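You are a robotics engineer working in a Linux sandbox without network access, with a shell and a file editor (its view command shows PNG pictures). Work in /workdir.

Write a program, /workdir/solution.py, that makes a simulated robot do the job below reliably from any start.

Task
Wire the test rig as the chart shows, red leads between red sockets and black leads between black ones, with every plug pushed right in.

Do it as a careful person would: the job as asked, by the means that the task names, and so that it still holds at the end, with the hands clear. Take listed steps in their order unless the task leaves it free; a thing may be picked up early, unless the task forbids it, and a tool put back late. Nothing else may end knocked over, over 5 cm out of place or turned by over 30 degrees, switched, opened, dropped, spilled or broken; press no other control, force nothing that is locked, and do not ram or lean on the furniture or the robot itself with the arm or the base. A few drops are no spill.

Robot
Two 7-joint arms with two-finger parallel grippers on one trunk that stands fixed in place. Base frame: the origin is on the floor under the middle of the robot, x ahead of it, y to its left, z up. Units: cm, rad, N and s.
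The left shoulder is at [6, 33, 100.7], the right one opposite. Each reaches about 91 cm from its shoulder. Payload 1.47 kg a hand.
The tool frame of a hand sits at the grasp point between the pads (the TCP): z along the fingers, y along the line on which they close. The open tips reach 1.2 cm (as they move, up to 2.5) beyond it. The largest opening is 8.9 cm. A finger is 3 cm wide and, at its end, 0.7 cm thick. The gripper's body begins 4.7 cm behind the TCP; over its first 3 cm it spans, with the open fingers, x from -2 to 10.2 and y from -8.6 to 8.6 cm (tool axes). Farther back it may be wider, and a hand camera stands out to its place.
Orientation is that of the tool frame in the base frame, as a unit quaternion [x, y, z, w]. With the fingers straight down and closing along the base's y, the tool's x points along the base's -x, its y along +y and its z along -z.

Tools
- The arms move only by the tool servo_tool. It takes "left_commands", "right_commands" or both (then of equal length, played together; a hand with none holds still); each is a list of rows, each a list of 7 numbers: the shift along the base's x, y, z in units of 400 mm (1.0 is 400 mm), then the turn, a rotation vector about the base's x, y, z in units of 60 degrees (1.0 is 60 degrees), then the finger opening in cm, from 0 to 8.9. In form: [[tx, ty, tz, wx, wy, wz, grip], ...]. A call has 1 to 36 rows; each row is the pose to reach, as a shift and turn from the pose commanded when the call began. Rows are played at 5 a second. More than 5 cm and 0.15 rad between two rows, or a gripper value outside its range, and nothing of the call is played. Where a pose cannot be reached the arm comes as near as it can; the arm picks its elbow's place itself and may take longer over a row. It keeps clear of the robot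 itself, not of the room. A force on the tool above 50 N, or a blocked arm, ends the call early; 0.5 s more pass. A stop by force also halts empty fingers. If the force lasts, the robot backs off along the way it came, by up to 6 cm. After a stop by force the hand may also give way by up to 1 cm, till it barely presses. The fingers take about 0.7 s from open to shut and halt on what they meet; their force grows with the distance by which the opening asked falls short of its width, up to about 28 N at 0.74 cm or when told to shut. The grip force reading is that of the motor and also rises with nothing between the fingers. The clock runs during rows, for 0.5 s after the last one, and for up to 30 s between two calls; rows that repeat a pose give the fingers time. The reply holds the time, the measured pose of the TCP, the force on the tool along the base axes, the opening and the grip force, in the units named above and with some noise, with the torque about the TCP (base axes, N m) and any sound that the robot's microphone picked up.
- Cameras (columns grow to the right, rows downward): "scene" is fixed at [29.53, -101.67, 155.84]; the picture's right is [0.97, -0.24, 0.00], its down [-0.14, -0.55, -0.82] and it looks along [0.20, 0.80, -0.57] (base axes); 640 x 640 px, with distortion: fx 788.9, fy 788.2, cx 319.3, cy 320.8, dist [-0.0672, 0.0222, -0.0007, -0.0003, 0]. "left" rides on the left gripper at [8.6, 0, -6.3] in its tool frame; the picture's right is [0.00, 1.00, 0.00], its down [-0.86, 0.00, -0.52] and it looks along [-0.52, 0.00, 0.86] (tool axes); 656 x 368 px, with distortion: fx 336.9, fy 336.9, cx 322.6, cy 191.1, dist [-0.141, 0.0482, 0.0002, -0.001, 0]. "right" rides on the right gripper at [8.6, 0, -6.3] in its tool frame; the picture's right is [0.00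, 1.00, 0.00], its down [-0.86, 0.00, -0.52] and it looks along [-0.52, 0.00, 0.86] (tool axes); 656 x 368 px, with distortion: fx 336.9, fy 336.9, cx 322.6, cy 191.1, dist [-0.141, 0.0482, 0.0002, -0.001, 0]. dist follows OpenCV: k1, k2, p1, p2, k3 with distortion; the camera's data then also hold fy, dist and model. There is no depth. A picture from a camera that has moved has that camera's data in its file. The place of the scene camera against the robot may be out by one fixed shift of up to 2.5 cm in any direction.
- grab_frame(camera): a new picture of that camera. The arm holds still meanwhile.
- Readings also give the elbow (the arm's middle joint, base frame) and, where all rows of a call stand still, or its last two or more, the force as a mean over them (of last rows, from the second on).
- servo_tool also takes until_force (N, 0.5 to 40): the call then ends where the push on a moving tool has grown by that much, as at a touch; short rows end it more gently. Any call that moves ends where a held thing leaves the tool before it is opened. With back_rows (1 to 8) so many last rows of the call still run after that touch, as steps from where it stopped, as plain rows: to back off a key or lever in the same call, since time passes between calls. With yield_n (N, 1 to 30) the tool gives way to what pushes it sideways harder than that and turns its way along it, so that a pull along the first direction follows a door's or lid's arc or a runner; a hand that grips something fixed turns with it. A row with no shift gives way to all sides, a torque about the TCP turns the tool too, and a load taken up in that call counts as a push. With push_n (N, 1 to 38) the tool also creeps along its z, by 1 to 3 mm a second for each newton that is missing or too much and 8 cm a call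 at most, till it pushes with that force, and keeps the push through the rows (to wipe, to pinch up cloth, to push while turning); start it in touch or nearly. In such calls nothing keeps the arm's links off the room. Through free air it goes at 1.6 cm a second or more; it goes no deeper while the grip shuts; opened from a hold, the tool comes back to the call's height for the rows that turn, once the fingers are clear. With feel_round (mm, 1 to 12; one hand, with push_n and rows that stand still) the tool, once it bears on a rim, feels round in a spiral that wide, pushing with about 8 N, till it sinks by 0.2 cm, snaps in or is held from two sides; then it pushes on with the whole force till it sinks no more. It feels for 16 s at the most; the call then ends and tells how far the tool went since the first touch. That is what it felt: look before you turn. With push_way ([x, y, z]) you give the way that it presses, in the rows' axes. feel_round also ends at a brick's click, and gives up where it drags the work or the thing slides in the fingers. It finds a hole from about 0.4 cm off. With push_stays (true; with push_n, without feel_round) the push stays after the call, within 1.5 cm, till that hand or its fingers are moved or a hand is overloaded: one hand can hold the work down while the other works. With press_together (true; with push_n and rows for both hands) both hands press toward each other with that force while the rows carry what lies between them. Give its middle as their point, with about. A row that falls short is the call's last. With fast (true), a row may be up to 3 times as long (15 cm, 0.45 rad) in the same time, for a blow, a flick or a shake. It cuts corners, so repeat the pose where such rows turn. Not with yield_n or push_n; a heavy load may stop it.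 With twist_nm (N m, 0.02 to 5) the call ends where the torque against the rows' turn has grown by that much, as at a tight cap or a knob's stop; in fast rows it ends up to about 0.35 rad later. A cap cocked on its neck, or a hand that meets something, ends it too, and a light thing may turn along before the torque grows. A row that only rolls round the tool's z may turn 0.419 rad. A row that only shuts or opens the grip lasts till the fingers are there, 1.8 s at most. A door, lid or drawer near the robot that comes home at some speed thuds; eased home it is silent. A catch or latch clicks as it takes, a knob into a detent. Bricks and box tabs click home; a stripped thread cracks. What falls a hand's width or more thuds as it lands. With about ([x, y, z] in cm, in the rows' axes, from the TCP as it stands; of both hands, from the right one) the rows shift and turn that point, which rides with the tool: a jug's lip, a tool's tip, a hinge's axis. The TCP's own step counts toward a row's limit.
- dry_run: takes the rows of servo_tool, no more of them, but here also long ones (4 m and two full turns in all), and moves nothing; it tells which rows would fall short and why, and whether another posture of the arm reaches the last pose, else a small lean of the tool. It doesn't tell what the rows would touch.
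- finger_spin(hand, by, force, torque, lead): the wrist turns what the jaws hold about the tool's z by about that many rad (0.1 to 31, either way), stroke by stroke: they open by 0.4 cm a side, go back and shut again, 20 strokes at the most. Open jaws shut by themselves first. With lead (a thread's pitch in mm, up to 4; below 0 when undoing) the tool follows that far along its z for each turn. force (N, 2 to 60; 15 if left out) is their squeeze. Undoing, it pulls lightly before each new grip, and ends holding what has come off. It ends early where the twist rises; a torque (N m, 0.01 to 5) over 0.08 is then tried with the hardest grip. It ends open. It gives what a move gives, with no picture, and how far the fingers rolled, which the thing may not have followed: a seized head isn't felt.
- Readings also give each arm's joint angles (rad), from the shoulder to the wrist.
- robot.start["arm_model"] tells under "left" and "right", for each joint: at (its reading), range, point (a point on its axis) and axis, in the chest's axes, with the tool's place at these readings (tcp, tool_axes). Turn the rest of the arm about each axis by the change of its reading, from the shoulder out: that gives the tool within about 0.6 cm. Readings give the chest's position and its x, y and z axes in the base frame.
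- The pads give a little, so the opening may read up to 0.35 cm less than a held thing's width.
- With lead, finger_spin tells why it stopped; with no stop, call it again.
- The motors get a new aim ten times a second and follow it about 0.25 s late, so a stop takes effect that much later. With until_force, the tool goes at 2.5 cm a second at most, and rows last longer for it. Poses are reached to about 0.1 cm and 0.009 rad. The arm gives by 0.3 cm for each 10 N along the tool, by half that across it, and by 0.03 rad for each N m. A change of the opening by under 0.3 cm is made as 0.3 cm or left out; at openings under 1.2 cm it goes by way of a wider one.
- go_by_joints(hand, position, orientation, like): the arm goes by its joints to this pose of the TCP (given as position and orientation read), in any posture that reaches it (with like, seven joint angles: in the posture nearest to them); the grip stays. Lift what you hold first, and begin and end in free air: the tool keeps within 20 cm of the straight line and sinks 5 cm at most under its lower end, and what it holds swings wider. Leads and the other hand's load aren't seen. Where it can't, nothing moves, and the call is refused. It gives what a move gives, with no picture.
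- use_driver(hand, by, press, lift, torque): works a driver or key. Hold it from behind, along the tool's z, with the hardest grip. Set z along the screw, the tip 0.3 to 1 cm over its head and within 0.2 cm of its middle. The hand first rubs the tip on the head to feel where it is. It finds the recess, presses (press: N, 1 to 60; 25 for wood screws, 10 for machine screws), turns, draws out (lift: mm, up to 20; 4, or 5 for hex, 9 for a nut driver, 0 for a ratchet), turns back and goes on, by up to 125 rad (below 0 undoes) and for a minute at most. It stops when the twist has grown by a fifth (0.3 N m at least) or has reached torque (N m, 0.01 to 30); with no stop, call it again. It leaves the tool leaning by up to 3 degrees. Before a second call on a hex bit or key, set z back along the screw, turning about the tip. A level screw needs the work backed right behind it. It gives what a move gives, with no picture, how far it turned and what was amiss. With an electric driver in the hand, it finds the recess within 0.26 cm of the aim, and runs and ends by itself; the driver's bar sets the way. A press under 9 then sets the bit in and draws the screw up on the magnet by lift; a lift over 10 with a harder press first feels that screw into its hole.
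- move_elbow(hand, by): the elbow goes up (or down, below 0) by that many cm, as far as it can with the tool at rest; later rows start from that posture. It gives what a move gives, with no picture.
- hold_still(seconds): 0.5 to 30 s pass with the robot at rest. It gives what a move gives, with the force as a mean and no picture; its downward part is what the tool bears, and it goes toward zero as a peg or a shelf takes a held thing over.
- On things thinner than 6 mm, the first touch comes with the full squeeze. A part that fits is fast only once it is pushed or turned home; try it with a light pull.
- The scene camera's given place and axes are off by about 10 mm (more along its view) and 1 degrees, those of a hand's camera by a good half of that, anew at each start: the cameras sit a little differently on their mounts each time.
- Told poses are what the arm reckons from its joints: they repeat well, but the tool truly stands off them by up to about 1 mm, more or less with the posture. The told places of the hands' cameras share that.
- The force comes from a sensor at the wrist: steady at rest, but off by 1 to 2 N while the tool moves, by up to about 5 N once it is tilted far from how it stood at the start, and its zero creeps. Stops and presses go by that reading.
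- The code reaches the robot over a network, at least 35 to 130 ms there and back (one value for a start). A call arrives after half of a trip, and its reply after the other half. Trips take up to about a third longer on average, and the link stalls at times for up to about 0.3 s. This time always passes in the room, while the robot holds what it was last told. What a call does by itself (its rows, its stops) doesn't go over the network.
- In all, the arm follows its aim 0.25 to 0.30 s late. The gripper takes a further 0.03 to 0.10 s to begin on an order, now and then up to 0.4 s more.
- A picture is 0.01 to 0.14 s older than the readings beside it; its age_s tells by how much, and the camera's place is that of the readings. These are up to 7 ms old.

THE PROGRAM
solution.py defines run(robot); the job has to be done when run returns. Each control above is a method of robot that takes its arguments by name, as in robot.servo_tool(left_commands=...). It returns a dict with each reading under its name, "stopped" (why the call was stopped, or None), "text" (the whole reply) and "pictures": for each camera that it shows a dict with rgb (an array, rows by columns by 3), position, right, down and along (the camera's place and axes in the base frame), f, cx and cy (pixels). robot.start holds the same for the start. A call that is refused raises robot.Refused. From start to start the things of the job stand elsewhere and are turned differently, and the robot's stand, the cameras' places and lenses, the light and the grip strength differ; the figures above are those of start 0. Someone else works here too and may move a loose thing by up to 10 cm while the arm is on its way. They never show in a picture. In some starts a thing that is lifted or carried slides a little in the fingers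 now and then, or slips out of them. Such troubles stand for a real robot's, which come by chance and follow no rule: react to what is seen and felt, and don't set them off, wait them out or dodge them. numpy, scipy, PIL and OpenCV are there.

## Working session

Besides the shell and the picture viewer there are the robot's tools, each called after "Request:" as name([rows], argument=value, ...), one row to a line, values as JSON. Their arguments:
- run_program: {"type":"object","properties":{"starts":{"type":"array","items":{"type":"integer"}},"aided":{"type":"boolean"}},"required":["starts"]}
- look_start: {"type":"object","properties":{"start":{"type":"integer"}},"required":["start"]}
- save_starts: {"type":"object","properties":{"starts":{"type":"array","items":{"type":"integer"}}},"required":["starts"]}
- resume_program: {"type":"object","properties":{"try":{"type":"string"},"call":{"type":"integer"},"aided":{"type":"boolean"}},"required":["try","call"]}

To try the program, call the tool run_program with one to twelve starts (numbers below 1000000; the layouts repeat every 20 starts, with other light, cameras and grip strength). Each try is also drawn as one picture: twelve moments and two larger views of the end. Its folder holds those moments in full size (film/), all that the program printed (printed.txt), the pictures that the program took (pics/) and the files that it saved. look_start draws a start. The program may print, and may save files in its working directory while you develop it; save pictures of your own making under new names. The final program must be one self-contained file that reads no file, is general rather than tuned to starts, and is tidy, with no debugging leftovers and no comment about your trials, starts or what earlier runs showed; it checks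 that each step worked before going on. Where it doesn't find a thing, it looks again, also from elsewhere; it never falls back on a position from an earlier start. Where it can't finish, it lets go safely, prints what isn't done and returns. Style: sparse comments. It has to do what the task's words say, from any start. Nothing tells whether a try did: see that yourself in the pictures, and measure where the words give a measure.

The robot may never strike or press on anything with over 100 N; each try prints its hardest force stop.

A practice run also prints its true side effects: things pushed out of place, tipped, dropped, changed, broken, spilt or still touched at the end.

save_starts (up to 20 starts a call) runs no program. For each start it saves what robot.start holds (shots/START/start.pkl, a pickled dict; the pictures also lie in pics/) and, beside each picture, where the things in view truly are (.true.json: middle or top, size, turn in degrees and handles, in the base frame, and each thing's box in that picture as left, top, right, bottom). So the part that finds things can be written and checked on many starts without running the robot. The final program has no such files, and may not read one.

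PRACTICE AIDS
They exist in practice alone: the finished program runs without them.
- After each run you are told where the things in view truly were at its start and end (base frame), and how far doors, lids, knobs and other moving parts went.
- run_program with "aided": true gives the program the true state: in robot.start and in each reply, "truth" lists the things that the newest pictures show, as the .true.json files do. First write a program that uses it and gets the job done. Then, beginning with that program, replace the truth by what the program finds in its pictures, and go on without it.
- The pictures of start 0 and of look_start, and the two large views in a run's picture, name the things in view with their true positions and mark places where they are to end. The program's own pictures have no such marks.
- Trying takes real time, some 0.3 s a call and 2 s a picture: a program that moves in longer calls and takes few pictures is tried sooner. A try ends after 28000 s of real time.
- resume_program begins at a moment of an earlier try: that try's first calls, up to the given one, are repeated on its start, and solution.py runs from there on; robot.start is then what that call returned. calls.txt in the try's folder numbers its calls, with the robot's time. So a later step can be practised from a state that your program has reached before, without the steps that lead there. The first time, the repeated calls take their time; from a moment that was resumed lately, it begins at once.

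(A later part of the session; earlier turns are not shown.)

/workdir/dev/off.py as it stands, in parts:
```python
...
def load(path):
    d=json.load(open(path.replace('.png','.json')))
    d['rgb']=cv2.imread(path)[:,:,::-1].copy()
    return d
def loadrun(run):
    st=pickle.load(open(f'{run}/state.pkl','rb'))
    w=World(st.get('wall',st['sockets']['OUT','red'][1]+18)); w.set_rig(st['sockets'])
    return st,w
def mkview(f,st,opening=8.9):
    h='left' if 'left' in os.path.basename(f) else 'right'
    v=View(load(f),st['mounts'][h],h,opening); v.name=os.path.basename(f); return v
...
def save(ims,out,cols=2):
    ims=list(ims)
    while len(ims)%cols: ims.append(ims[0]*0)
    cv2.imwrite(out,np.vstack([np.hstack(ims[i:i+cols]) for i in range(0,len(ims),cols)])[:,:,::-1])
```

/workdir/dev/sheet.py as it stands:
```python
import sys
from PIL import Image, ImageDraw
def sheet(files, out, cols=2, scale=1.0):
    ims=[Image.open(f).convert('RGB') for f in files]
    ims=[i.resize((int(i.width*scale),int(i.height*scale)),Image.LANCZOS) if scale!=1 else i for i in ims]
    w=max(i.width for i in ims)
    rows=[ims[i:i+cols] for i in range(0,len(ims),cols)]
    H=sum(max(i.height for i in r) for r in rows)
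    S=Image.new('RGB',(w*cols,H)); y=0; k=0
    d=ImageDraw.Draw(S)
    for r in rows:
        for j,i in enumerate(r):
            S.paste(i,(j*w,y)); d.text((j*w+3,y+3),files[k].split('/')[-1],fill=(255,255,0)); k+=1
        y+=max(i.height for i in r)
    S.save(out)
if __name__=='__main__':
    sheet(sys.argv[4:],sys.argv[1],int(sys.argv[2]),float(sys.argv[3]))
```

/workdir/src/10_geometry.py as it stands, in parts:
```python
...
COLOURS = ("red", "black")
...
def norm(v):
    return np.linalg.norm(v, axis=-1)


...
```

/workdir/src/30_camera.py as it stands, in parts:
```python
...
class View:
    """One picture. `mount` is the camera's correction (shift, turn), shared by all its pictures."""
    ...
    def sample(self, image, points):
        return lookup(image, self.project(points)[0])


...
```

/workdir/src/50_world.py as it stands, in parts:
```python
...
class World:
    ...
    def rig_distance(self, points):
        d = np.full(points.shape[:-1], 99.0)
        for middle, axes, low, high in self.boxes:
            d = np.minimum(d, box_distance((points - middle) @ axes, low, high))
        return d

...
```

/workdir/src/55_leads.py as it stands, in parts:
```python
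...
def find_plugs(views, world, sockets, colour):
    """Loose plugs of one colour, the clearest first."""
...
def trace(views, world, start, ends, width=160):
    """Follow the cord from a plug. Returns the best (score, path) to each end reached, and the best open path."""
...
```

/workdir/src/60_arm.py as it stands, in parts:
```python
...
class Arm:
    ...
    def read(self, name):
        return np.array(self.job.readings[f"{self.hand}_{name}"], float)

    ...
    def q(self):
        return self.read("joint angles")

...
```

Request:
run_program(starts=[10,11,12,13,14,15,16,17,18,19], aided=true)

```text
start 10: the program ran to its end; ended at 32 s after 22 calls; force stops 0; side effects: none; picture: runs/007_start10/film.png
truly, at the start (base frame, cm): red test lead middle [23.6, 21.5, 74.3]; red banana plug middle [24.9, 34.1, 74.6], turned -12.0 degrees; red banana plug middle [28.9, 32.9, 74.6], turned 163.0 degrees; black test lead middle [35.6, 19.6, 74.3]; black banana plug middle [34.1, 31.6, 74.6], turned 177.0 degrees; black banana plug middle [38.3, 31.4, 74.6], turned 177.0 degrees; red test lead middle [39.0, -1.5, 74.3]; red banana plug middle [34.7, 10.4, 74.6], turned 11.0 degrees; red banana plug middle [38.9, 11.1, 74.6], turned -171.0 degrees; black test lead middle [31.0, -0.2, 74.3]; black banana plug middle [24.7, 10.8, 74.6], turned -161.0 degrees; black banana plug middle [28.6, 12.2, 74.6], turned -160.0 degrees; red test lead middle [27.2, -33.8, 74.4]; red banana plug middle [24.6, -21.3, 74.6], turned 5.0 degrees; red banana plug middle [27.9, -21.4, 74.6], turned -1.0 degrees; black test lead middle [31.3, -30.0, 74.3]
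truly, at the end (base frame, cm): red test lead middle [23.6, 21.5, 74.3]; red banana plug middle [24.9, 34.1, 74.6], turned -12.0 degrees; red banana plug middle [28.9, 32.9, 74.6], turned 163.0 degrees; black test lead middle [35.6, 19.6, 74.3]; black banana plug middle [34.1, 31.6, 74.6], turned 177.0 degrees; black banana plug middle [38.3, 31.4, 74.6], turned 177.0 degrees; red test lead middle [39.0, -1.5, 74.3]; red banana plug middle [34.7, 10.4, 74.6], turned 11.0 degrees; red banana plug middle [38.9, 11.1, 74.6], turned -171.0 degrees; black test lead middle [31.0, -0.2, 74.3]; black banana plug middle [24.7, 10.8, 74.6], turned -161.0 degrees; black banana plug middle [28.6, 12.2, 74.6], turned -160.0 degrees; red test lead middle [27.2, -33.8, 74.4]; red banana plug middle [24.6, -21.3, 74.6], turned 5.0 degrees; red banana plug middle [27.9, -21.4, 74.6], turned -1.0 degrees; black test lead middle [31.3, -30.0, 74.3]

start 11: the program ran to its end; ended at 31 s after 21 calls; force stops 0; side effects: none; picture: runs/007_start11/film.png
truly, at the start (base frame, cm): red test lead middle [38.6, 40.1, 74.3]; red banana plug middle [34.0, 51.9, 74.6], turned 155.0 degrees; red banana plug middle [38.1, 52.7, 74.6], turned -169.0 degrees; black test lead middle [47.0, 37.0, 74.3]; black banana plug middle [44.1, 49.3, 74.6], turned -178.0 degrees; black banana plug middle [48.3, 49.6, 74.6], turned -177.0 degrees; red test lead middle [44.7, 10.1, 74.3]; red banana plug middle [42.1, 22.5, 74.6], turned 104.0 degrees; red banana plug middle [46.3, 22.7, 74.6], turned -180.0 degrees; black test lead middle [39.2, 1.8, 74.3]; black banana plug middle [35.4, 13.9, 74.6], turned -175.0 degrees; black banana plug middle [39.5, 14.5, 74.6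], turned -173.0 degrees; red test lead middle [46.0, -29.2, 74.3]; red banana plug middle [41.1, -17.5, 74.7], turned -65.0 degrees; red banana plug middle [45.2, -16.6, 74.7], turned 177.0 degrees; black test lead middle [40.6, -18.9, 74.3]
truly, at the end (base frame, cm): red test lead middle [38.6, 40.1, 74.3]; red banana plug middle [34.0, 51.9, 74.6], turned 155.0 degrees; red banana plug middle [38.1, 52.7, 74.6], turned -169.0 degrees; black test lead middle [47.0, 37.0, 74.3]; black banana plug middle [44.1, 49.3, 74.6], turned -178.0 degrees; black banana plug middle [48.3, 49.6, 74.6], turned -177.0 degrees; red test lead middle [44.7, 10.1, 74.3]; red banana plug middle [42.1, 22.5, 74.6], turned 104.0 degrees; red banana plug middle [46.3, 22.7, 74.6], turned -180.0 degrees; black test lead middle [39.2, 1.8, 74.3]; black banana plug middle [35.4, 13.9, 74.6], turned -175.0 degrees; black banana plug middle [39.5, 14.5, 74.6], turned -173.0 degrees; red test lead middle [46.0, -29.2, 74.3]; red banana plug middle [41.1, -17.5, 74.7], turned -65.0 degrees; red banana plug middle [45.2, -16.6, 74.7], turned 177.0 degrees; black test lead middle [40.6, -18.9, 74.3]

start 12: the program crashed; ended at 30 s after 21 calls; force stops 0; side effects: none; picture: runs/007_start12/film.png
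truly, at the start (base frame, cm): red test lead middle [29.4, 24.3, 74.3]; red banana plug middle [29.7, 37.1, 74.6], turned -7.0 degrees; red banana plug middle [33.5, 36.0, 74.6], turned 167.0 degrees; black test lead middle [35.1, 26.6, 74.4]; black banana plug middle [39.2, 38.0, 74.6], turned 154.0 degrees; black banana plug middle [41.6, 37.6, 74.6], turned 154.0 degrees; red test lead middle [38.8, -1.6, 74.3]; red banana plug middle [38.0, 11.0, 74.6], turned 140.0 degrees; red banana plug middle [42.2, 10.6, 74.6], turned 173.0 degrees; black test lead middle [30.4, 1.9, 74.3]; black banana plug middle [28.8, 14.4, 74.6], turned 176.0 degrees; black banana plug middle [33.1, 14.2, 74.6], turned 176.0 degrees; red test lead middle [33.3, -33.7, 74.3]; red banana plug middle [29.4, -21.7, 74.6], turned 14.0 degrees; red banana plug middle [33.6, -21.1, 74.6], turned 6.0 degrees; black test lead middle [40.6, -27.8, 74.3]
truly, at the end (base frame, cm): red test lead middle [29.4, 24.3, 74.3]; red banana plug middle [29.7, 37.1, 74.6], turned -7.0 degrees; red banana plug middle [33.5, 36.0, 74.6], turned 167.0 degrees; black test lead middle [35.1, 26.6, 74.4]; black banana plug middle [39.2, 38.0, 74.6], turned 154.0 degrees; black banana plug middle [41.6, 37.6, 74.6], turned 154.0 degrees; red test lead middle [38.8, -1.6, 74.3]; red banana plug middle [38.0, 11.0, 74.6], turned 140.0 degrees; red banana plug middle [42.2, 10.6, 74.6], turned 173.0 degrees; black test lead middle [30.4, 1.9, 74.3]; black banana plug middle [28.8, 14.4, 74.6], turned 176.0 degrees; black banana plug middle [33.1, 14.2, 74.6], turned 176.0 degrees; red test lead middle [33.3, -33.7, 74.3]; red banana plug middle [29.4, -21.7, 74.6], turned 14.0 degrees; red banana plug middle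 [33.6, -21.1, 74.6], turned 6.0 degrees; black test lead middle [40.6, -27.8, 74.3]
Traceback (most recent call last):
  File "solution.py", line 1034, in run
    views = job.survey_rig()
  File "solution.py", line 991, in survey_rig
    raise Trouble(f"{len(pairs)} of {len(PORTS)} socket pairs were found")
<run_path>.Trouble: 5 of 6 socket pairs were found

start 13: the program ran to its end; ended at 28 s after 21 calls; force stops 0; side effects: none; picture: runs/007_start13/film.png
truly, at the start (base frame, cm): red test lead middle [23.9, 27.3, 74.3]; red banana plug middle [24.7, 39.9, 74.6], turned 130.0 degrees; red banana plug middle [28.8, 38.9, 74.6], turned 165.0 degrees; black test lead middle [31.1, 18.0, 74.3]; black banana plug middle [31.4, 30.7, 74.6], turned 167.0 degrees; black banana plug middle [35.5, 29.9, 74.6], turned 168.0 degrees; red test lead middle [39.1, -0.6, 74.3]; red banana plug middle [33.6, 10.7, 74.6], turned 158.0 degrees; red banana plug middle [37.6, 11.9, 74.6], turned -165.0 degrees; black test lead middle [23.0, -12.6, 74.3]; black banana plug middle [23.8, 0.0, 74.6], turned -10.0 degrees; black banana plug middle [27.9, -0.9, 74.6], turned 166.0 degrees; red test lead middle [25.1, -35.4, 74.4]; red banana plug middle [23.9, -22.8, 74.6], turned -5.0 degrees; red banana plug middle [27.9, -23.3, 74.6], turned -2.0 degrees; black test lead middle [30.9, -31.6, 74.4]
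truly, at the end (base frame, cm): red test lead middle [23.9, 27.3, 74.3]; red banana plug middle [24.7, 39.9, 74.6], turned 130.0 degrees; red banana plug middle [28.8, 38.9, 74.6], turned 165.0 degrees; black test lead middle [31.1, 18.0, 74.3]; black banana plug middle [31.4, 30.7, 74.6], turned 167.0 degrees; black banana plug middle [35.5, 29.9, 74.6], turned 168.0 degrees; red test lead middle [39.1, -0.6, 74.3]; red banana plug middle [33.6, 10.7, 74.6], turned 158.0 degrees; red banana plug middle [37.6, 11.9, 74.6], turned -165.0 degrees; black test lead middle [23.0, -12.6, 74.3]; black banana plug middle [23.8, 0.0, 74.6], turned -10.0 degrees; black banana plug middle [27.9, -0.9, 74.6], turned 166.0 degrees; red test lead middle [25.1, -35.4, 74.4]; red banana plug middle [23.9, -22.8, 74.6], turned -5.0 degrees; red banana plug middle [27.9, -23.3, 74.6], turned -2.0 degrees; black test lead middle [30.9, -31.6, 74.4]

start 14: the program ran to its end; ended at 27 s after 22 calls; force stops 0; side effects: none; picture: runs/007_start14/film.png
truly, at the start (base frame, cm): red test lead middle [42.5, 33.8, 74.3]; red banana plug middle [40.3, 46.2, 74.6], turned 56.0 degrees; red banana plug middle [44.5, 46.2, 74.6], turned 179.0 degrees; black test lead middle [50.1, 29.9, 74.4]; black banana plug middle [48.6, 41.0, 74.6], turned 169.0 degrees; black banana plug middle [52.7, 40.3, 74.6], turned -10.0 degrees; red test lead middle [52.5, 1.7, 74.4]; red banana plug middle [50.2, 15.0, 74.6], turned 1.0 degrees; red banana plug middle [56.0, 13.2, 74.6], turned -178.0 degrees; black test lead middle [55.5, 10.8, 74.3]; black banana plug middle [50.3, 22.1, 74.6], turned -172.0 degrees; black banana plug middle [54.4, 23.6, 74.6], turned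 -164.0 degrees; red test lead middle [43.0, -25.9, 74.3]; red banana plug middle [40.3, -13.5, 74.6], turned 146.0 degrees; red banana plug middle [44.5, -13.3, 74.6], turned -179.0 degrees; black test lead middle [57.1, -25.2, 74.3]
truly, at the end (base frame, cm): red test lead middle [42.5, 33.8, 74.3]; red banana plug middle [40.3, 46.2, 74.6], turned 56.0 degrees; red banana plug middle [44.5, 46.2, 74.6], turned 179.0 degrees; black test lead middle [50.1, 29.9, 74.4]; black banana plug middle [48.6, 41.0, 74.6], turned 169.0 degrees; black banana plug middle [52.7, 40.3, 74.6], turned -10.0 degrees; red test lead middle [52.5, 1.7, 74.4]; red banana plug middle [50.2, 15.0, 74.6], turned 1.0 degrees; red banana plug middle [56.0, 13.2, 74.6], turned -178.0 degrees; black test lead middle [55.5, 10.8, 74.3]; black banana plug middle [50.3, 22.1, 74.6], turned -172.0 degrees; black banana plug middle [54.4, 23.6, 74.6], turned -164.0 degrees; red test lead middle [43.0, -25.9, 74.3]; red banana plug middle [40.3, -13.5, 74.6], turned 146.0 degrees; red banana plug middle [44.5, -13.3, 74.6], turned -179.0 degrees; black test lead middle [57.1, -25.2, 74.3]

start 15: the program ran to its end; ended at 30 s after 21 calls; force stops 0; side effects: none; picture: runs/007_start15/film.png
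truly, at the start (base frame, cm): red test lead middle [36.5, 17.5, 74.3]; red banana plug middle [36.0, 29.5, 74.6], turned 167.0 degrees; red banana plug middle [40.1, 28.6, 74.6], turned -10.0 degrees; black test lead middle [46.7, 26.6, 74.3]; black banana plug middle [43.3, 38.8, 74.6], turned -176.0 degrees; black banana plug middle [47.5, 39.2, 74.6], turned -175.0 degrees; red test lead middle [50.9, 0.1, 74.3]; red banana plug middle [46.3, 11.8, 74.6], turned 155.0 degrees; red banana plug middle [50.4, 12.7, 74.6], turned -169.0 degrees; black test lead middle [34.7, -3.2, 74.3]; black banana plug middle [33.2, 9.4, 74.6], turned -1.0 degrees; black banana plug middle [37.4, 9.2, 74.6], turned 177.0 degrees; red test lead middle [33.8, -35.1, 74.3]; red banana plug middle [33.0, -22.5, 74.6], turned 137.0 degrees; red banana plug middle [37.2, -22.9, 74.6], turned 173.0 degrees; black test lead middle [43.1, -31.8, 74.3]
truly, at the end (base frame, cm): red test lead middle [36.5, 17.5, 74.3]; red banana plug middle [36.0, 29.5, 74.6], turned 167.0 degrees; red banana plug middle [40.1, 28.6, 74.6], turned -10.0 degrees; black test lead middle [46.7, 26.6, 74.3]; black banana plug middle [43.3, 38.8, 74.6], turned -176.0 degrees; black banana plug middle [47.5, 39.2, 74.6], turned -175.0 degrees; red test lead middle [50.9, 0.1, 74.3]; red banana plug middle [46.3, 11.8, 74.6], turned 155.0 degrees; red banana plug middle [50.4, 12.7, 74.6], turned -169.0 degrees; black test lead middle [34.7, -3.2, 74.3]; black banana plug middle [33.2, 9.4, 74.6], turned -1.0 degrees; black banana plug middle [37.4, 9.2, 74.6], turned 177.0 degrees; red test lead middle [33.8, -35.1, 74.3]; red banana plug middle [33.0, -22.5, 74.6], turned 137.0 degrees; red banana plug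 middle [37.2, -22.9, 74.6], turned 173.0 degrees; black test lead middle [43.1, -31.8, 74.3]

start 16: the program ran to its end; ended at 27 s after 22 calls; force stops 0; side effects: none; picture: runs/007_start16/film.png
truly, at the start (base frame, cm): red test lead middle [47.7, 23.9, 74.3]; red banana plug middle [46.0, 36.4, 74.6], turned 84.0 degrees; red banana plug middle [50.2, 36.2, 74.6], turned 176.0 degrees; black test lead middle [55.4, 36.3, 74.3]; black banana plug middle [48.6, 47.0, 74.6], turned -158.0 degrees; black banana plug middle [52.5, 48.6, 74.6], turned -157.0 degrees; red test lead middle [50.8, 5.7, 74.3]; red banana plug middle [48.0, 18.5, 74.6], turned 178.0 degrees; red banana plug middle [52.4, 17.7, 74.6], turned -171.0 degrees; black test lead middle [50.4, -1.5, 74.4]; black banana plug middle [41.7, 7.9, 74.6], turned 34.0 degrees; black banana plug middle [45.4, 10.0, 74.7], turned 23.0 degrees; red test lead middle [36.0, -30.5, 74.0]; red banana plug middle [40.3, -18.6, 74.6], turned -31.0 degrees; red banana plug middle [43.9, -20.8, 74.6], turned -30.0 degrees; black test lead middle [52.9, -24.8, 74.3]
truly, at the end (base frame, cm): red test lead middle [47.7, 23.9, 74.3]; red banana plug middle [46.0, 36.4, 74.6], turned 84.0 degrees; red banana plug middle [50.2, 36.2, 74.6], turned 176.0 degrees; black test lead middle [55.4, 36.3, 74.3]; black banana plug middle [48.6, 47.0, 74.6], turned -158.0 degrees; black banana plug middle [52.5, 48.6, 74.6], turned -157.0 degrees; red test lead middle [50.8, 5.7, 74.3]; red banana plug middle [48.0, 18.5, 74.6], turned 178.0 degrees; red banana plug middle [52.4, 17.7, 74.6], turned -171.0 degrees; black test lead middle [50.4, -1.5, 74.4]; black banana plug middle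 [41.7, 7.9, 74.6], turned 34.0 degrees; black banana plug middle [45.4, 10.0, 74.7], turned 23.0 degrees; red test lead middle [36.0, -30.5, 74.0]; red banana plug middle [40.3, -18.6, 74.6], turned -31.0 degrees; red banana plug middle [43.9, -20.8, 74.6], turned -30.0 degrees; black test lead middle [52.9, -24.8, 74.3]

start 17: the program ran to its end; ended at 33 s after 21 calls; force stops 0; side effects: none; picture: runs/007_start17/film.png
truly, at the start (base frame, cm): red test lead middle [35.7, 20.0, 74.3]; red banana plug middle [34.6, 32.6, 74.6], turned 138.0 degrees; red banana plug middle [38.8, 32.3, 74.6], turned 174.0 degrees; black test lead middle [44.5, 27.6, 74.3]; black banana plug middle [43.3, 40.2, 74.6], turned 174.0 degrees; black banana plug middle [47.5, 39.9, 74.6], turned 175.0 degrees; red test lead middle [40.9, -11.7, 74.3]; red banana plug middle [42.9, 0.8, 74.6], turned 161.0 degrees; red banana plug middle [46.9, -0.6, 74.6], turned 160.0 degrees; black test lead middle [43.0, 3.0, 74.3]; black banana plug middle [45.7, 12.2, 74.6], turned -169.0 degrees; black banana plug middle [49.8, 13.1, 74.6], turned -169.0 degrees; red test lead middle [38.5, -34.2, 74.3]; red banana plug middle [35.8, -21.9, 74.6], turned 126.0 degrees; red banana plug middle [40.0, -21.6, 74.6], turned -178.0 degrees; black test lead middle [43.3, -27.0, 74.3]
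truly, at the end (base frame, cm): red test lead middle [35.7, 20.0, 74.3]; red banana plug middle [34.6, 32.6, 74.6], turned 138.0 degrees; red banana plug middle [38.8, 32.3, 74.6], turned 174.0 degrees; black test lead middle [44.5, 27.6, 74.3]; black banana plug middle [43.3, 40.2, 74.6], turned 174.0 degrees; black banana plug middle [47.5, 39.9, 74.6], turned 175.0 degrees; red test lead middle [40.9, -11.7, 74.3]; red banana plug middle [42.9, 0.8, 74.6], turned 161.0 degrees; red banana plug middle [46.9, -0.6, 74.6], turned 160.0 degrees; black test lead middle [43.0, 3.0, 74.3]; black banana plug middle [45.7, 12.2, 74.6], turned -169.0 degrees; black banana plug middle [49.8, 13.1, 74.6], turned -169.0 degrees; red test lead middle [38.5, -34.2, 74.3]; red banana plug middle [35.8, -21.9, 74.6], turned 126.0 degrees; red banana plug middle [40.0, -21.6, 74.6], turned -178.0 degrees; black test lead middle [43.3, -27.0, 74.3]

start 18: the program ran to its end; ended at 31 s after 21 calls; force stops 0; side effects: none; picture: runs/007_start18/film.png
truly, at the start (base frame, cm): red test lead middle [33.4, 35.2, 74.3]; red banana plug middle [35.3, 47.7, 74.6], turned -17.0 degrees; red banana plug middle [39.3, 46.4, 74.6], turned 160.0 degrees; black test lead middle [43.4, 36.2, 74.3]; black banana plug middle [43.4, 48.8, 74.6], turned 169.0 degrees; black banana plug middle [47.6, 48.1, 74.6], turned 170.0 degrees; red test lead middle [46.7, 9.2, 74.3]; red banana plug middle [44.1, 21.5, 74.6], turned 145.0 degrees; red banana plug middle [48.3, 21.7, 74.6], turned -179.0 degrees; black test lead middle [32.0, 7.8, 74.2]; black banana plug middle [33.4, 20.4, 74.6], turned -17.0 degrees; black banana plug middle [37.5, 19.2, 74.6],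 turned -17.0 degrees; red test lead middle [39.1, -25.4, 74.4]; red banana plug middle [33.0, -14.3, 74.6], turned 15.0 degrees; red banana plug middle [37.2, -13.0, 74.6], turned 19.0 degrees; black test lead middle [41.8, -23.7, 75.3]
truly, at the end (base frame, cm): red test lead middle [33.4, 35.2, 74.3]; red banana plug middle [35.3, 47.7, 74.6], turned -17.0 degrees; red banana plug middle [39.3, 46.4, 74.6], turned 160.0 degrees; black test lead middle [43.4, 36.2, 74.3]; black banana plug middle [43.4, 48.8, 74.6], turned 169.0 degrees; black banana plug middle [47.6, 48.1, 74.6], turned 170.0 degrees; red test lead middle [46.7, 9.2, 74.3]; red banana plug middle [44.1, 21.5, 74.6], turned 145.0 degrees; red banana plug middle [48.3, 21.7, 74.6], turned -179.0 degrees; black test lead middle [32.0, 7.8, 74.2]; black banana plug middle [33.4, 20.4, 74.6], turned -17.0 degrees; black banana plug middle [37.5, 19.2, 74.6], turned -17.0 degrees; red test lead middle [39.1, -25.4, 74.4]; red banana plug middle [33.0, -14.3, 74.6], turned 15.0 degrees; red banana plug middle [37.2, -13.0, 74.6], turned 19.0 degrees; black test lead middle [41.8, -23.7, 75.3]

start 19: the program ran to its end; ended at 30 s after 21 calls; force stops 0; side effects: none; picture: runs/007_start19/film.png
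truly, at the start (base frame, cm): red test lead middle [28.1, 17.3, 74.3]; red banana plug middle [24.2, 29.3, 74.6], turned 139.0 degrees; red banana plug middle [28.4, 29.9, 74.6], turned -173.0 degrees; black test lead middle [37.2, 28.6, 74.3]; black banana plug middle [38.2, 41.2, 74.6], turned 164.0 degrees; black banana plug middle [42.3, 40.2, 74.6], turned 165.0 degrees; red test lead middle [33.5, -4.0, 74.3]; red banana plug middle [31.6, 7.9, 74.6], turned 7.0 degrees; red banana plug middle [36.4, 9.0, 74.6], turned 168.0 degrees; black test lead middle [22.1, -9.2, 74.3]; black banana plug middle [23.2, 3.5, 74.6], turned -6.0 degrees; black banana plug middle [25.6, 2.5, 74.6], turned -8.0 degrees; red test lead middle [29.2, -34.9, 74.3]; red banana plug middle [24.2, -23.3, 74.6], turned 158.0 degrees; red banana plug middle [28.3, -22.3, 74.6], turned -168.0 degrees; black test lead middle [38.4, -27.8, 74.3]
truly, at the end (base frame, cm): red test lead middle [28.1, 17.3, 74.3]; red banana plug middle [24.2, 29.3, 74.6], turned 139.0 degrees; red banana plug middle [28.4, 29.9, 74.6], turned -173.0 degrees; black test lead middle [37.2, 28.6, 74.3]; black banana plug middle [38.2, 41.2, 74.6], turned 164.0 degrees; black banana plug middle [42.3, 40.2, 74.6], turned 165.0 degrees; red test lead middle [33.5, -4.0, 74.3]; red banana plug middle [31.6, 7.9, 74.6], turned 7.0 degrees; red banana plug middle [36.4, 9.0, 74.6], turned 168.0 degrees; black test lead middle [22.1, -9.2, 74.3]; black banana plug middle [23.2, 3.5, 74.6], turned -6.0 degrees; black banana plug middle [25.6, 2.5, 74.6], turned -8.0 degrees; red test lead middle [29.2, -34.9, 74.3]; red banana plug middle [24.2, -23.3, 74.6], turned 158.0 degrees; red banana plug middle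 [28.3, -22.3, 74.6], turned -168.0 degrees; black test lead middle [38.4, -27.8, 74.3]
```

```bash
cd /workdir; grep -h SURVEY runs/006*/log.txt runs/007*/log.txt | cut -c1-150; tail -22 runs/006_start0/log.txt | cut -c1-300; ls runs/006_start0/pics | grep scene
```

```text
SURVEY 0.013420063353982003 49.20731908196001 74.12473312555169 [-0.14 -0.2  -0.18  0.    0.   -0.  ] [ 0.08 -0.09 -0.14 -0.01  0.    0.  ]
SURVEY 0.03411433768666508 59.45469145339425 73.78939988546738 [-0.31  0.01  0.73  0.01 -0.01 -0.  ] [ 0.07  0.19  0.91  0.01  0.   -0.  ]
SURVEY 0.016964630815730762 49.13143854808287 74.03942500819784 [ 0.45  0.34 -0.18  0.01 -0.    0.  ] [-0.05 -0.33 -0.21 -0.    0.01  0.01]
SURVEY 0.017735285119807737 53.86466687721272 74.01839180984773 [-0.08  0.17 -0.32 -0.01  0.    0.01] [-0.06 -0.02  0.39  0.    0.01 -0.  ]
SURVEY 0.01721440932267317 49.14766644112536 73.8815601604371 [ 0.33  0.34  0.27 -0.01  0.   -0.  ] [0.44 0.19 0.6  0.   0.   0.01]
SURVEY 0.014740539941972235 54.30091492109875 74.01286570352823 [-0.36 -0.28 -0.85  0.   -0.    0.01] [-0.26  0.4   0.23  0.01  0.01  0.  ]
SURVEY 0.01766344634080674 49.355476540608464 74.0135865047816 [-0.49  0.19 -0.33  0.    0.   -0.  ] [-0.06 -0.21 -0.34 -0.    0.    0.  ]
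SURVEY 0.03976354111248838 None 73.87145365308982 [ 0.05  0.01 -0.56  0.    0.01  0.  ] [ 0.22  0.29  0.2  -0.   -0.    0.01]
SURVEY 0.016464960350148047 59.06682394227706 74.0473699224944 [ 0.08 -0.11  0.22 -0.   -0.02  0.01] [ 0.28 -0.02 -0.36 -0.01  0.01  0.01]
SURVEY 0.014203508345945127 None 74.0795074363992 [-0.55 -0.14 -0.33  0.   -0.    0.01] [-0.    0.24 -0.39 -0.01 -0.01 -0.  ]
SURVEY 0.010052005717382692 None 74.04646241611584 [-0.35  0.1  -0.13  0.01 -0.01  0.  ] [ 0.16  0.1  -1.13 -0.01  0.    0.01]
SURVEY 0.020495050574382747 58.83382649793127 73.9991434619085 [ 0.    0.22  1.12  0.    0.   -0.01] [ 0.17 -0.36 -0.59  0.   -0.01 -0.  ]
SURVEY 0.031420954979446976 49.18097377488667 74.05331371806012 [ 0.87 -0.13 -0.55  0.01 -0.   -0.01] [ 0.23 -0.09  0.26  0.01  0.   -0.01]
SURVEY 0.0401091560112183 59.02171305033106 73.97644722588244 [0.78 0.19 0.7  0.   0.01 0.  ] [ 0.21  0.42 -0.52 -0.   -0.01  0.  ]
SURVEY 0.01674088745480582 48.94719034560056 74.01481421291743 [ 0.24  0.04 -0.8   0.01  0.01 -0.  ] [ 0.02  0.04  0.02  0.01  0.01 -0.01]
SURVEY 0.03385597630285906 54.07194608227173 74.10954368994533 [ 0.18  0.57 -0.15  0.01 -0.   -0.  ] [-0.26  0.08 -0.47  0.01 -0.   -0.  ]
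SURVEY 0.015125523771099898 49.059917733895205 74.15486710932205 [-0.19  0.28 -0.69 -0.01  0.01  0.01] [-0.58  0.62  0.46  0.01  0.01 -0.02]
SURVEY 0.018667511314154863 59.19182122112443 74.13941736417802 [ 0.07  0.25 -0.09  0.   -0.   -0.01] [ 0.06  0.19 -0.55  0.01 -0.01  0.  ]
SURVEY 0.020214320150191235 49.20788210128141 74.09086354614688 [-0.05  0.36  0.2   0.   -0.   -0.  ] [ 0.14  0.31  0.33  0.    0.   -0.  ]
  #24 servo right n1  t31.1 real30 p[42.02, -52.16, 120.57] F[0.2, -0.1, 0.1] w2.96 q[ 0.08 -0.22 -0.17  1.7  -0.65  1.74 -1.48]   
  #25 look scene
(array([ 42.02, -52.16, 120.57]), array([[ 0.2 ,  0.97, -0.14],
       [ 0.79, -0.25, -0.56],
       [-0.57,  0.  , -0.82]]))
  #26 servo right n1  t32.1 real32 p[42.02, -52.16, 120.57] F[0.1, -0.2, 0.1] w1.29 q[ 0.08 -0.22 -0.17  1.7  -0.65  1.74 -1.48]   
  #27 look scene
(array([ 42.02, -52.16, 120.57]), array([[ 0.2 ,  0.97, -0.14],
       [ 0.79, -0.25, -0.56],
       [-0.57,  0.  , -0.82]]))
  #28 go_by right n0  t34.8 real34 p[41.99, -52.21, 120.54] F[0.1, 0.0, 0.0] w1.29 q[-0.05 -0.22 -0.06  1.7  -0.62  1.72  0.06] dq 0.01  
True
  #29 servo right n1  t35.8 real35 p[41.99, -52.21, 120.54] F[0.0, 0.0, 0.0] w2.96 q[-0.05 -0.22 -0.06  1.7  -0.62  1.72  0.06]   
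  #30 look scene
(array([ 41.99, -52.21, 120.54]), array([[ 0.97, -0.2 , -0.14],
       [-0.25, -0.8 , -0.55],
       [-0.  ,  0.57, -0.82]]))
  #31 servo right n1  t36.8 real36 p[41.99, -52.21, 120.54] F[0.0, 0.0, 0.0] w1.29 q[-0.05 -0.22 -0.06  1.7  -0.62  1.72  0.06]   
  #32 look scene
(array([ 41.99, -52.21, 120.54]), array([[ 0.97, -0.2 , -0.14],
       [-0.25, -0.8 , -0.55],
       [-0.  ,  0.57, -0.82]]))
000_scene.json
000_scene.png
030_scene.json
030_scene.png
032_scene.json
032_scene.png
035_scene.json
035_scene.png
037_scene.json
037_scene.png
```

```bash
cd /workdir; cat > /tmp/t.py <<'E'
exec(open('/workdir/dev/off.py').read())
ims=[]
for f,R in (('030',np.array([[0.2,0.97,-0.14],[0.79,-0.25,-0.56],[-0.57,0,-0.82]])),('032',np.array([[0.2,0.97,-0.14],[0.79,-0.25,-0.56],[-0.57,0,-0.82]])),('035',np.array([[0.97,-0.2,-0.14],[-0.25,-0.8,-0.55],[0,0.57,-0.82]]))):
    v=View(load(f'runs/006_start0/pics/{f}_scene.png'),np.zeros(6),'scene',0)
    p=np.array([42.02,-52.16,120.57]); k=1 if f!='035' else 0
    a,b=np.meshgrid(np.arange(-11,11,0.05),np.arange(-22,6,0.05))
    im=v.sample(v.rgb,p+a[...,None]*R[:,k]+b[...,None]*R[:,2])
    im=(255*(im/255.)**0.55).astype(np.uint8)
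    for x in range(-10,11,2): cv2.line(im,(int((x+11)*20),0),(int((x+11)*20),559),(0,255,255) if x else (255,0,0),1) if x%4==0 else None
    for z in range(-20,6,4): cv2.line(im,(0,int((z+22)*20)),(439,int((z+22)*20)),(0,255,255) if z else (255,0,0),1)
    ims.append(im)
save(ims,'v/a.png',3)
E
python3 /tmp/t.py
```

```text
(no output)
```

View /workdir/v/a.png

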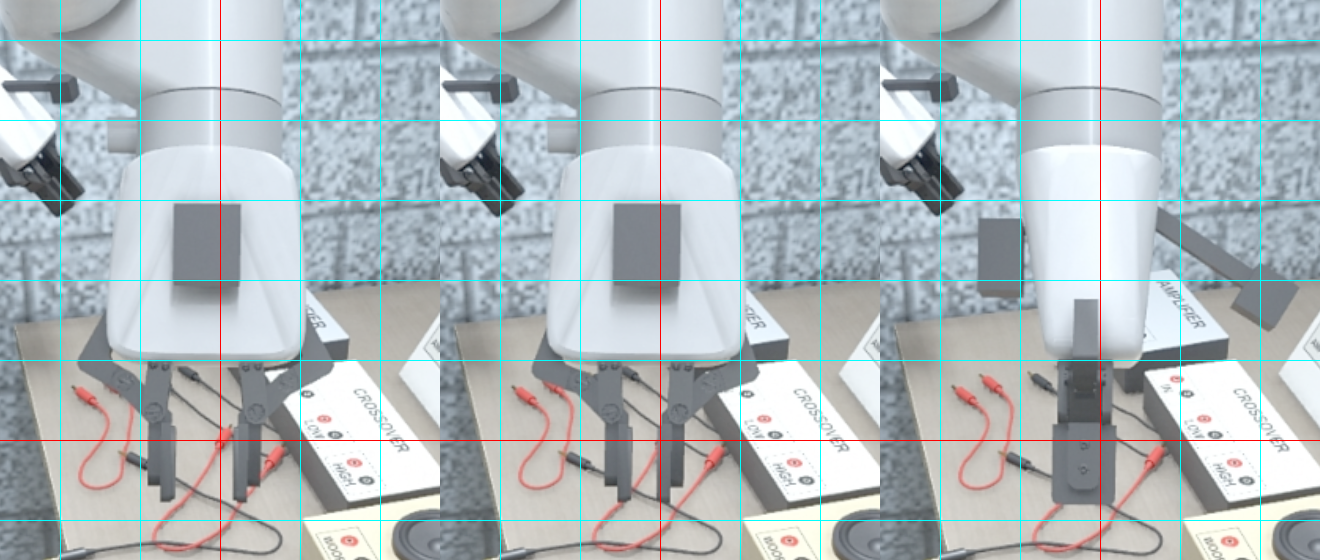

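```bash
cd /workdir; cat runs/007_start12/log.txt | cut -c1-200; python3 dev/sheet.py v/a.png 3 0.66 $(ls runs/007_start12/pics/*.png | grep -v scene)
```

```text
  #1 servo left n2  t2.1 real3 p[44.07, 31.0, 106.73] F[-0.5, -0.1, -0.1] w2.36 q[-1.14 -0.62  0.88  2.06  0.47  1.51  2.75]   
  #2 servo right n1  t3.0 real4 p[51.29, -8.61, 106.7] F[0.0, 0.0, -0.2] w2.36 q[ 0.23  0.13  0.29  1.61 -0.04  1.41 -2.62]   
  #3 go_by left n0  t6.2 real6 p[27.92, 31.98, 115.73] F[0.0, -0.5, -0.4] w2.36 q[-0.36 -0.82  0.2   2.13  0.15  1.82  0.71] dq 0.00  
  #4 go_by right n0  t9.6 real9 p[34.99, -1.18, 108.02] F[-0.4, -0.2, 0.4] w2.36 q[ 0.21 -0.33  0.64  2.03 -0.04  1.25 -0.52] dq 0.01  
  #5 go_by right n0  t12.8 real11 p[25.97, -4.03, 100.35] F[-0.1, 0.1, 0.4] w2.36 q[ 0.18 -0.8   1.    2.46 -0.04  1.09  1.59] dq 0.00  
  #6 look right
  #7 servo right n4  t15.2 real13 p[38.52, -3.93, 102.39] F[-0.1, 0.1, 0.1] w2.36 q[-0.15 -0.17  0.98  1.99 -0.18  1.31  1.34]   
  #8 look right
  #9 servo right n5  t17.8 real16 p[38.65, -23.89, 102.4] F[-0.4, 0.1, 0.3] w2.36 q[-0.1  -0.61  0.46  2.42 -0.05  1.18  0.79]   
  #10 look right
  #11 servo right n6  t19.8 real20 p[27.37, -22.48, 100.72] F[0.0, 0.1, 0.2] w2.36 q[ 0.04 -1.24  0.76  2.73  0.11  1.29  1.45]   
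  #12 look right
  #13 servo right n8  t22.2 real22 p[29.98, -47.02, 115.73] F[0.0, -0.4, 0.2] w2.36 q[-0.1  -0.64 -0.25  2.03 -0.15  1.74  0.57]   
  #14 servo left n7  t24.3 real23 p[26.01, 10.07, 100.31] F[0.0, -0.1, -0.5] w2.36 q[-0.05 -1.41  1.03  2.6   0.5   1.23  1.  ]   
  #15 look left
  #16 servo left n4  t26.2 real26 p[38.7, 10.01, 102.28] F[0.1, 0.1, -0.2] w2.36 q[-0.65 -0.76  1.11  2.14  0.37  1.32  0.75]   
  #17 look left
  #18 servo left n5  t28.0 real28 p[38.59, 28.0, 102.32] F[0.1, -0.2, -0.2] w2.36 q[-0.57 -0.84  0.7   2.47  0.27  1.19  0.39]   
  #19 look left
  #20 go_by left n0  t29.9 real31 p[27.34, 26.52, 100.6] F[0.0, -0.4, -0.2] w2.36 q[-0.19 -1.55  0.79  2.82  0.33  1.35  1.09] dq 0.02  
  #21 look left
```

View /workdir/v/a.png

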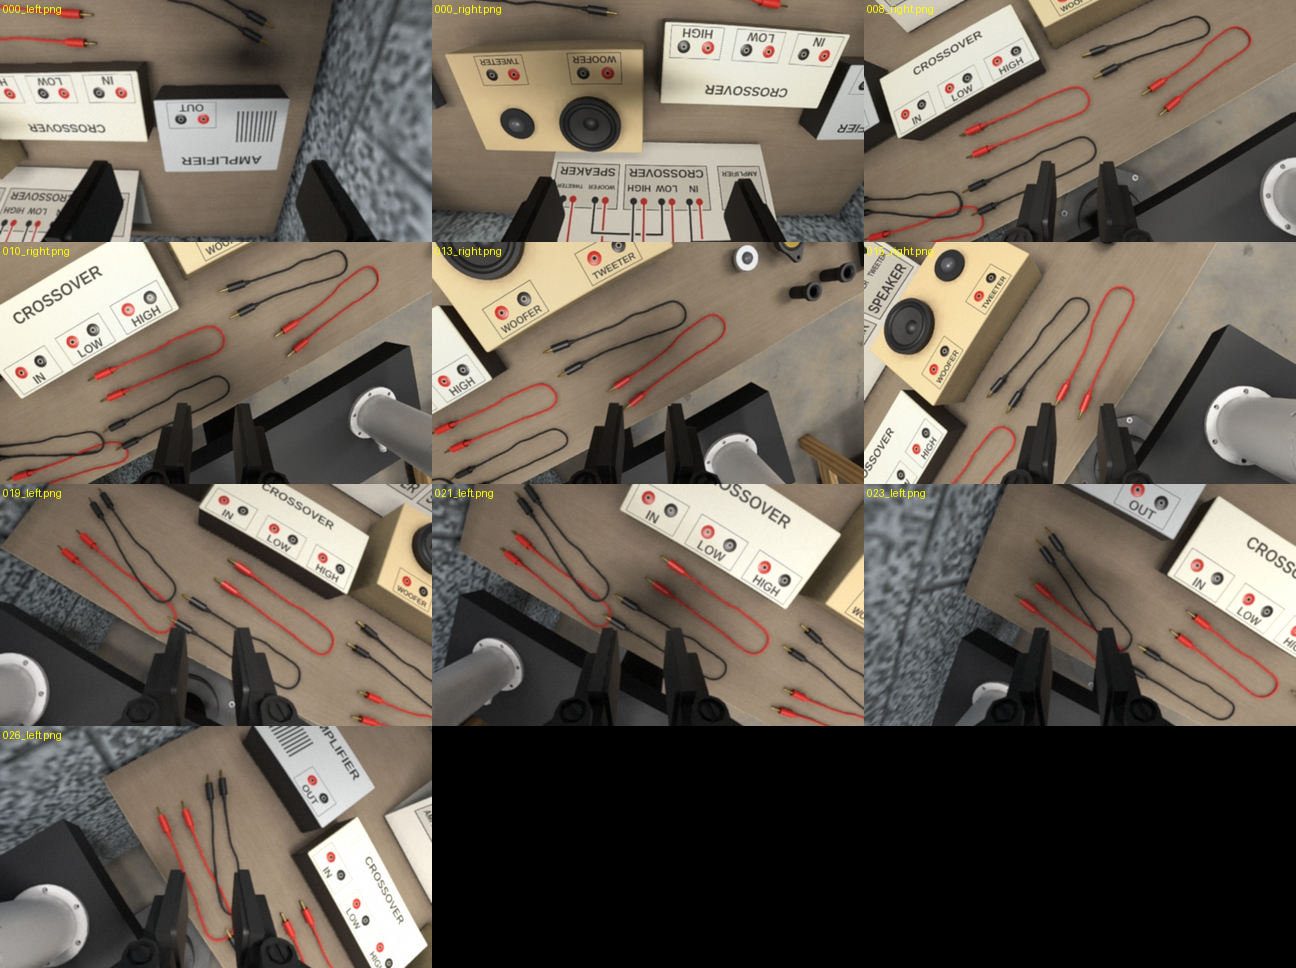

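```bash
cd /workdir; cat > dev/t_pair.py <<'E'
exec(open('/workdir/dev/off.py').read())
def truth(S):
    out=[]
    for f in glob.glob(f'shots/{S}/pics/*.true.json'):
        for o in json.load(open(f))['things']:
            if 'banana' in o['name']:
                m=np.array(o['middle'])
                if not any(norm(m-q)<0.3 for _,q in out): out.append((o['name'].split()[0],m))
    return out
def one(S):
    run=glob.glob(f'runs/00[67]_start{S}')[0]
    if not os.path.exists(run+'/state.pkl'): return ''
    st,w=loadrun(run)
    fs=sorted(f for f in glob.glob(run+'/pics/*.png') if 'scene' not in f)
    views=[mkview(f,st,8.9 if '000_' in f else 2.36) for f in fs]
    T=truth(S); s=f'== {S} truth {len(T)}\n'; res={}
    for c in COLOURS:
        P=find_plugs(views,w,st['sockets'],c)
        e=[min([norm(p.centre+0.25*p.axis-m) for cc,m in T if cc==c]) for p in P]
        s+=c+' '+' '.join('%.2f/%.1f'%(p.score,x) for p,x in zip(P,e))+' boxgap '+' '.join('%.1f'%w.rig_distance(p.centre) for p in P if w.rig_distance(p.centre)<6.5)+'\n'
        rows=[]
        for i,p in enumerate(P):
            arr,op=trace(views,w,p,[q for q in P if q is not p])
            rows.append(','.join('%d:%.2f(%.1f)'%(P.index(q),a[0],norm(q.centre-p.centre)) for q,a in arr.items()) or '-')
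        s+='   '+' | '.join(rows)+'\n'
    return s
if __name__=='__main__':
    from multiprocessing import Pool
    cv2.setNumThreads(1)
    for s in Pool(2).imap(one,[int(a) for a in sys.argv[1:]] or range(20)): print(s,end='',flush=True)
E
head -c 600 shots/2/pics/000_scene.true.json; echo; OMP_NUM_THREADS=1 OPENBLAS_NUM_THREADS=1 python3 dev/t_pair.py
```

```text
{"time_s": 0.0, "things": [{"name": "red test lead", "centre": [44.7, 21.1, 74.3], "corners": [[41.6, 13.3, 74.2], [44.8, 12.8, 74.2], [48.6, 30.4, 74.6], [44.4, 31.2, 74.6]], "top_z": 74.6, "box": [223, 297, 248, 346]}, {"name": "red banana plug", "centre": [44.9, 33.7, 74.6], "size": [1.3, 1.3, 5.5], "yaw": 133.0, "tilt": 90, "foot_top_z": [74.0, 75.3], "box": [220, 286, 226, 299]}, {"name": "red banana plug", "centre": [49.0, 32.9, 74.6], "size": [1.3, 1.3, 5.5], "yaw": 168.0, "tilt": 90, "foot_top_z": [74.0, 75.3], "box": [237, 285, 243, 298]}, {"name": "black test lead", "centre": [53.4, multiprocessing.pool.RemoteTraceback: 
"""
Traceback (most recent call last):
  File "/workdir/dev/t_pair.py", line 16, in one
    T=truth(S); s=f'== {S} truth {len(T)}\n'; res={}
  File "/workdir/dev/t_pair.py", line 7, in truth
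    m=np.array(o['middle'])
               ~^^^^^^^^^^
KeyError: 'middle'
"""

The above exception was the direct cause of the following exception:

Traceback (most recent call last):
  File "/workdir/dev/t_pair.py", line 30, in <module>
    for s in Pool(2).imap(one,[int(a) for a in sys.argv[1:]] or range(20)): print(s,end='',flush=True)
             ~~~~~~~~~~~~^^^^^^^^^^^^^^^^^^^^^^^^^^^^^^^^^^^^^^^^^^^^^^^^^
KeyError: 'middle'
```

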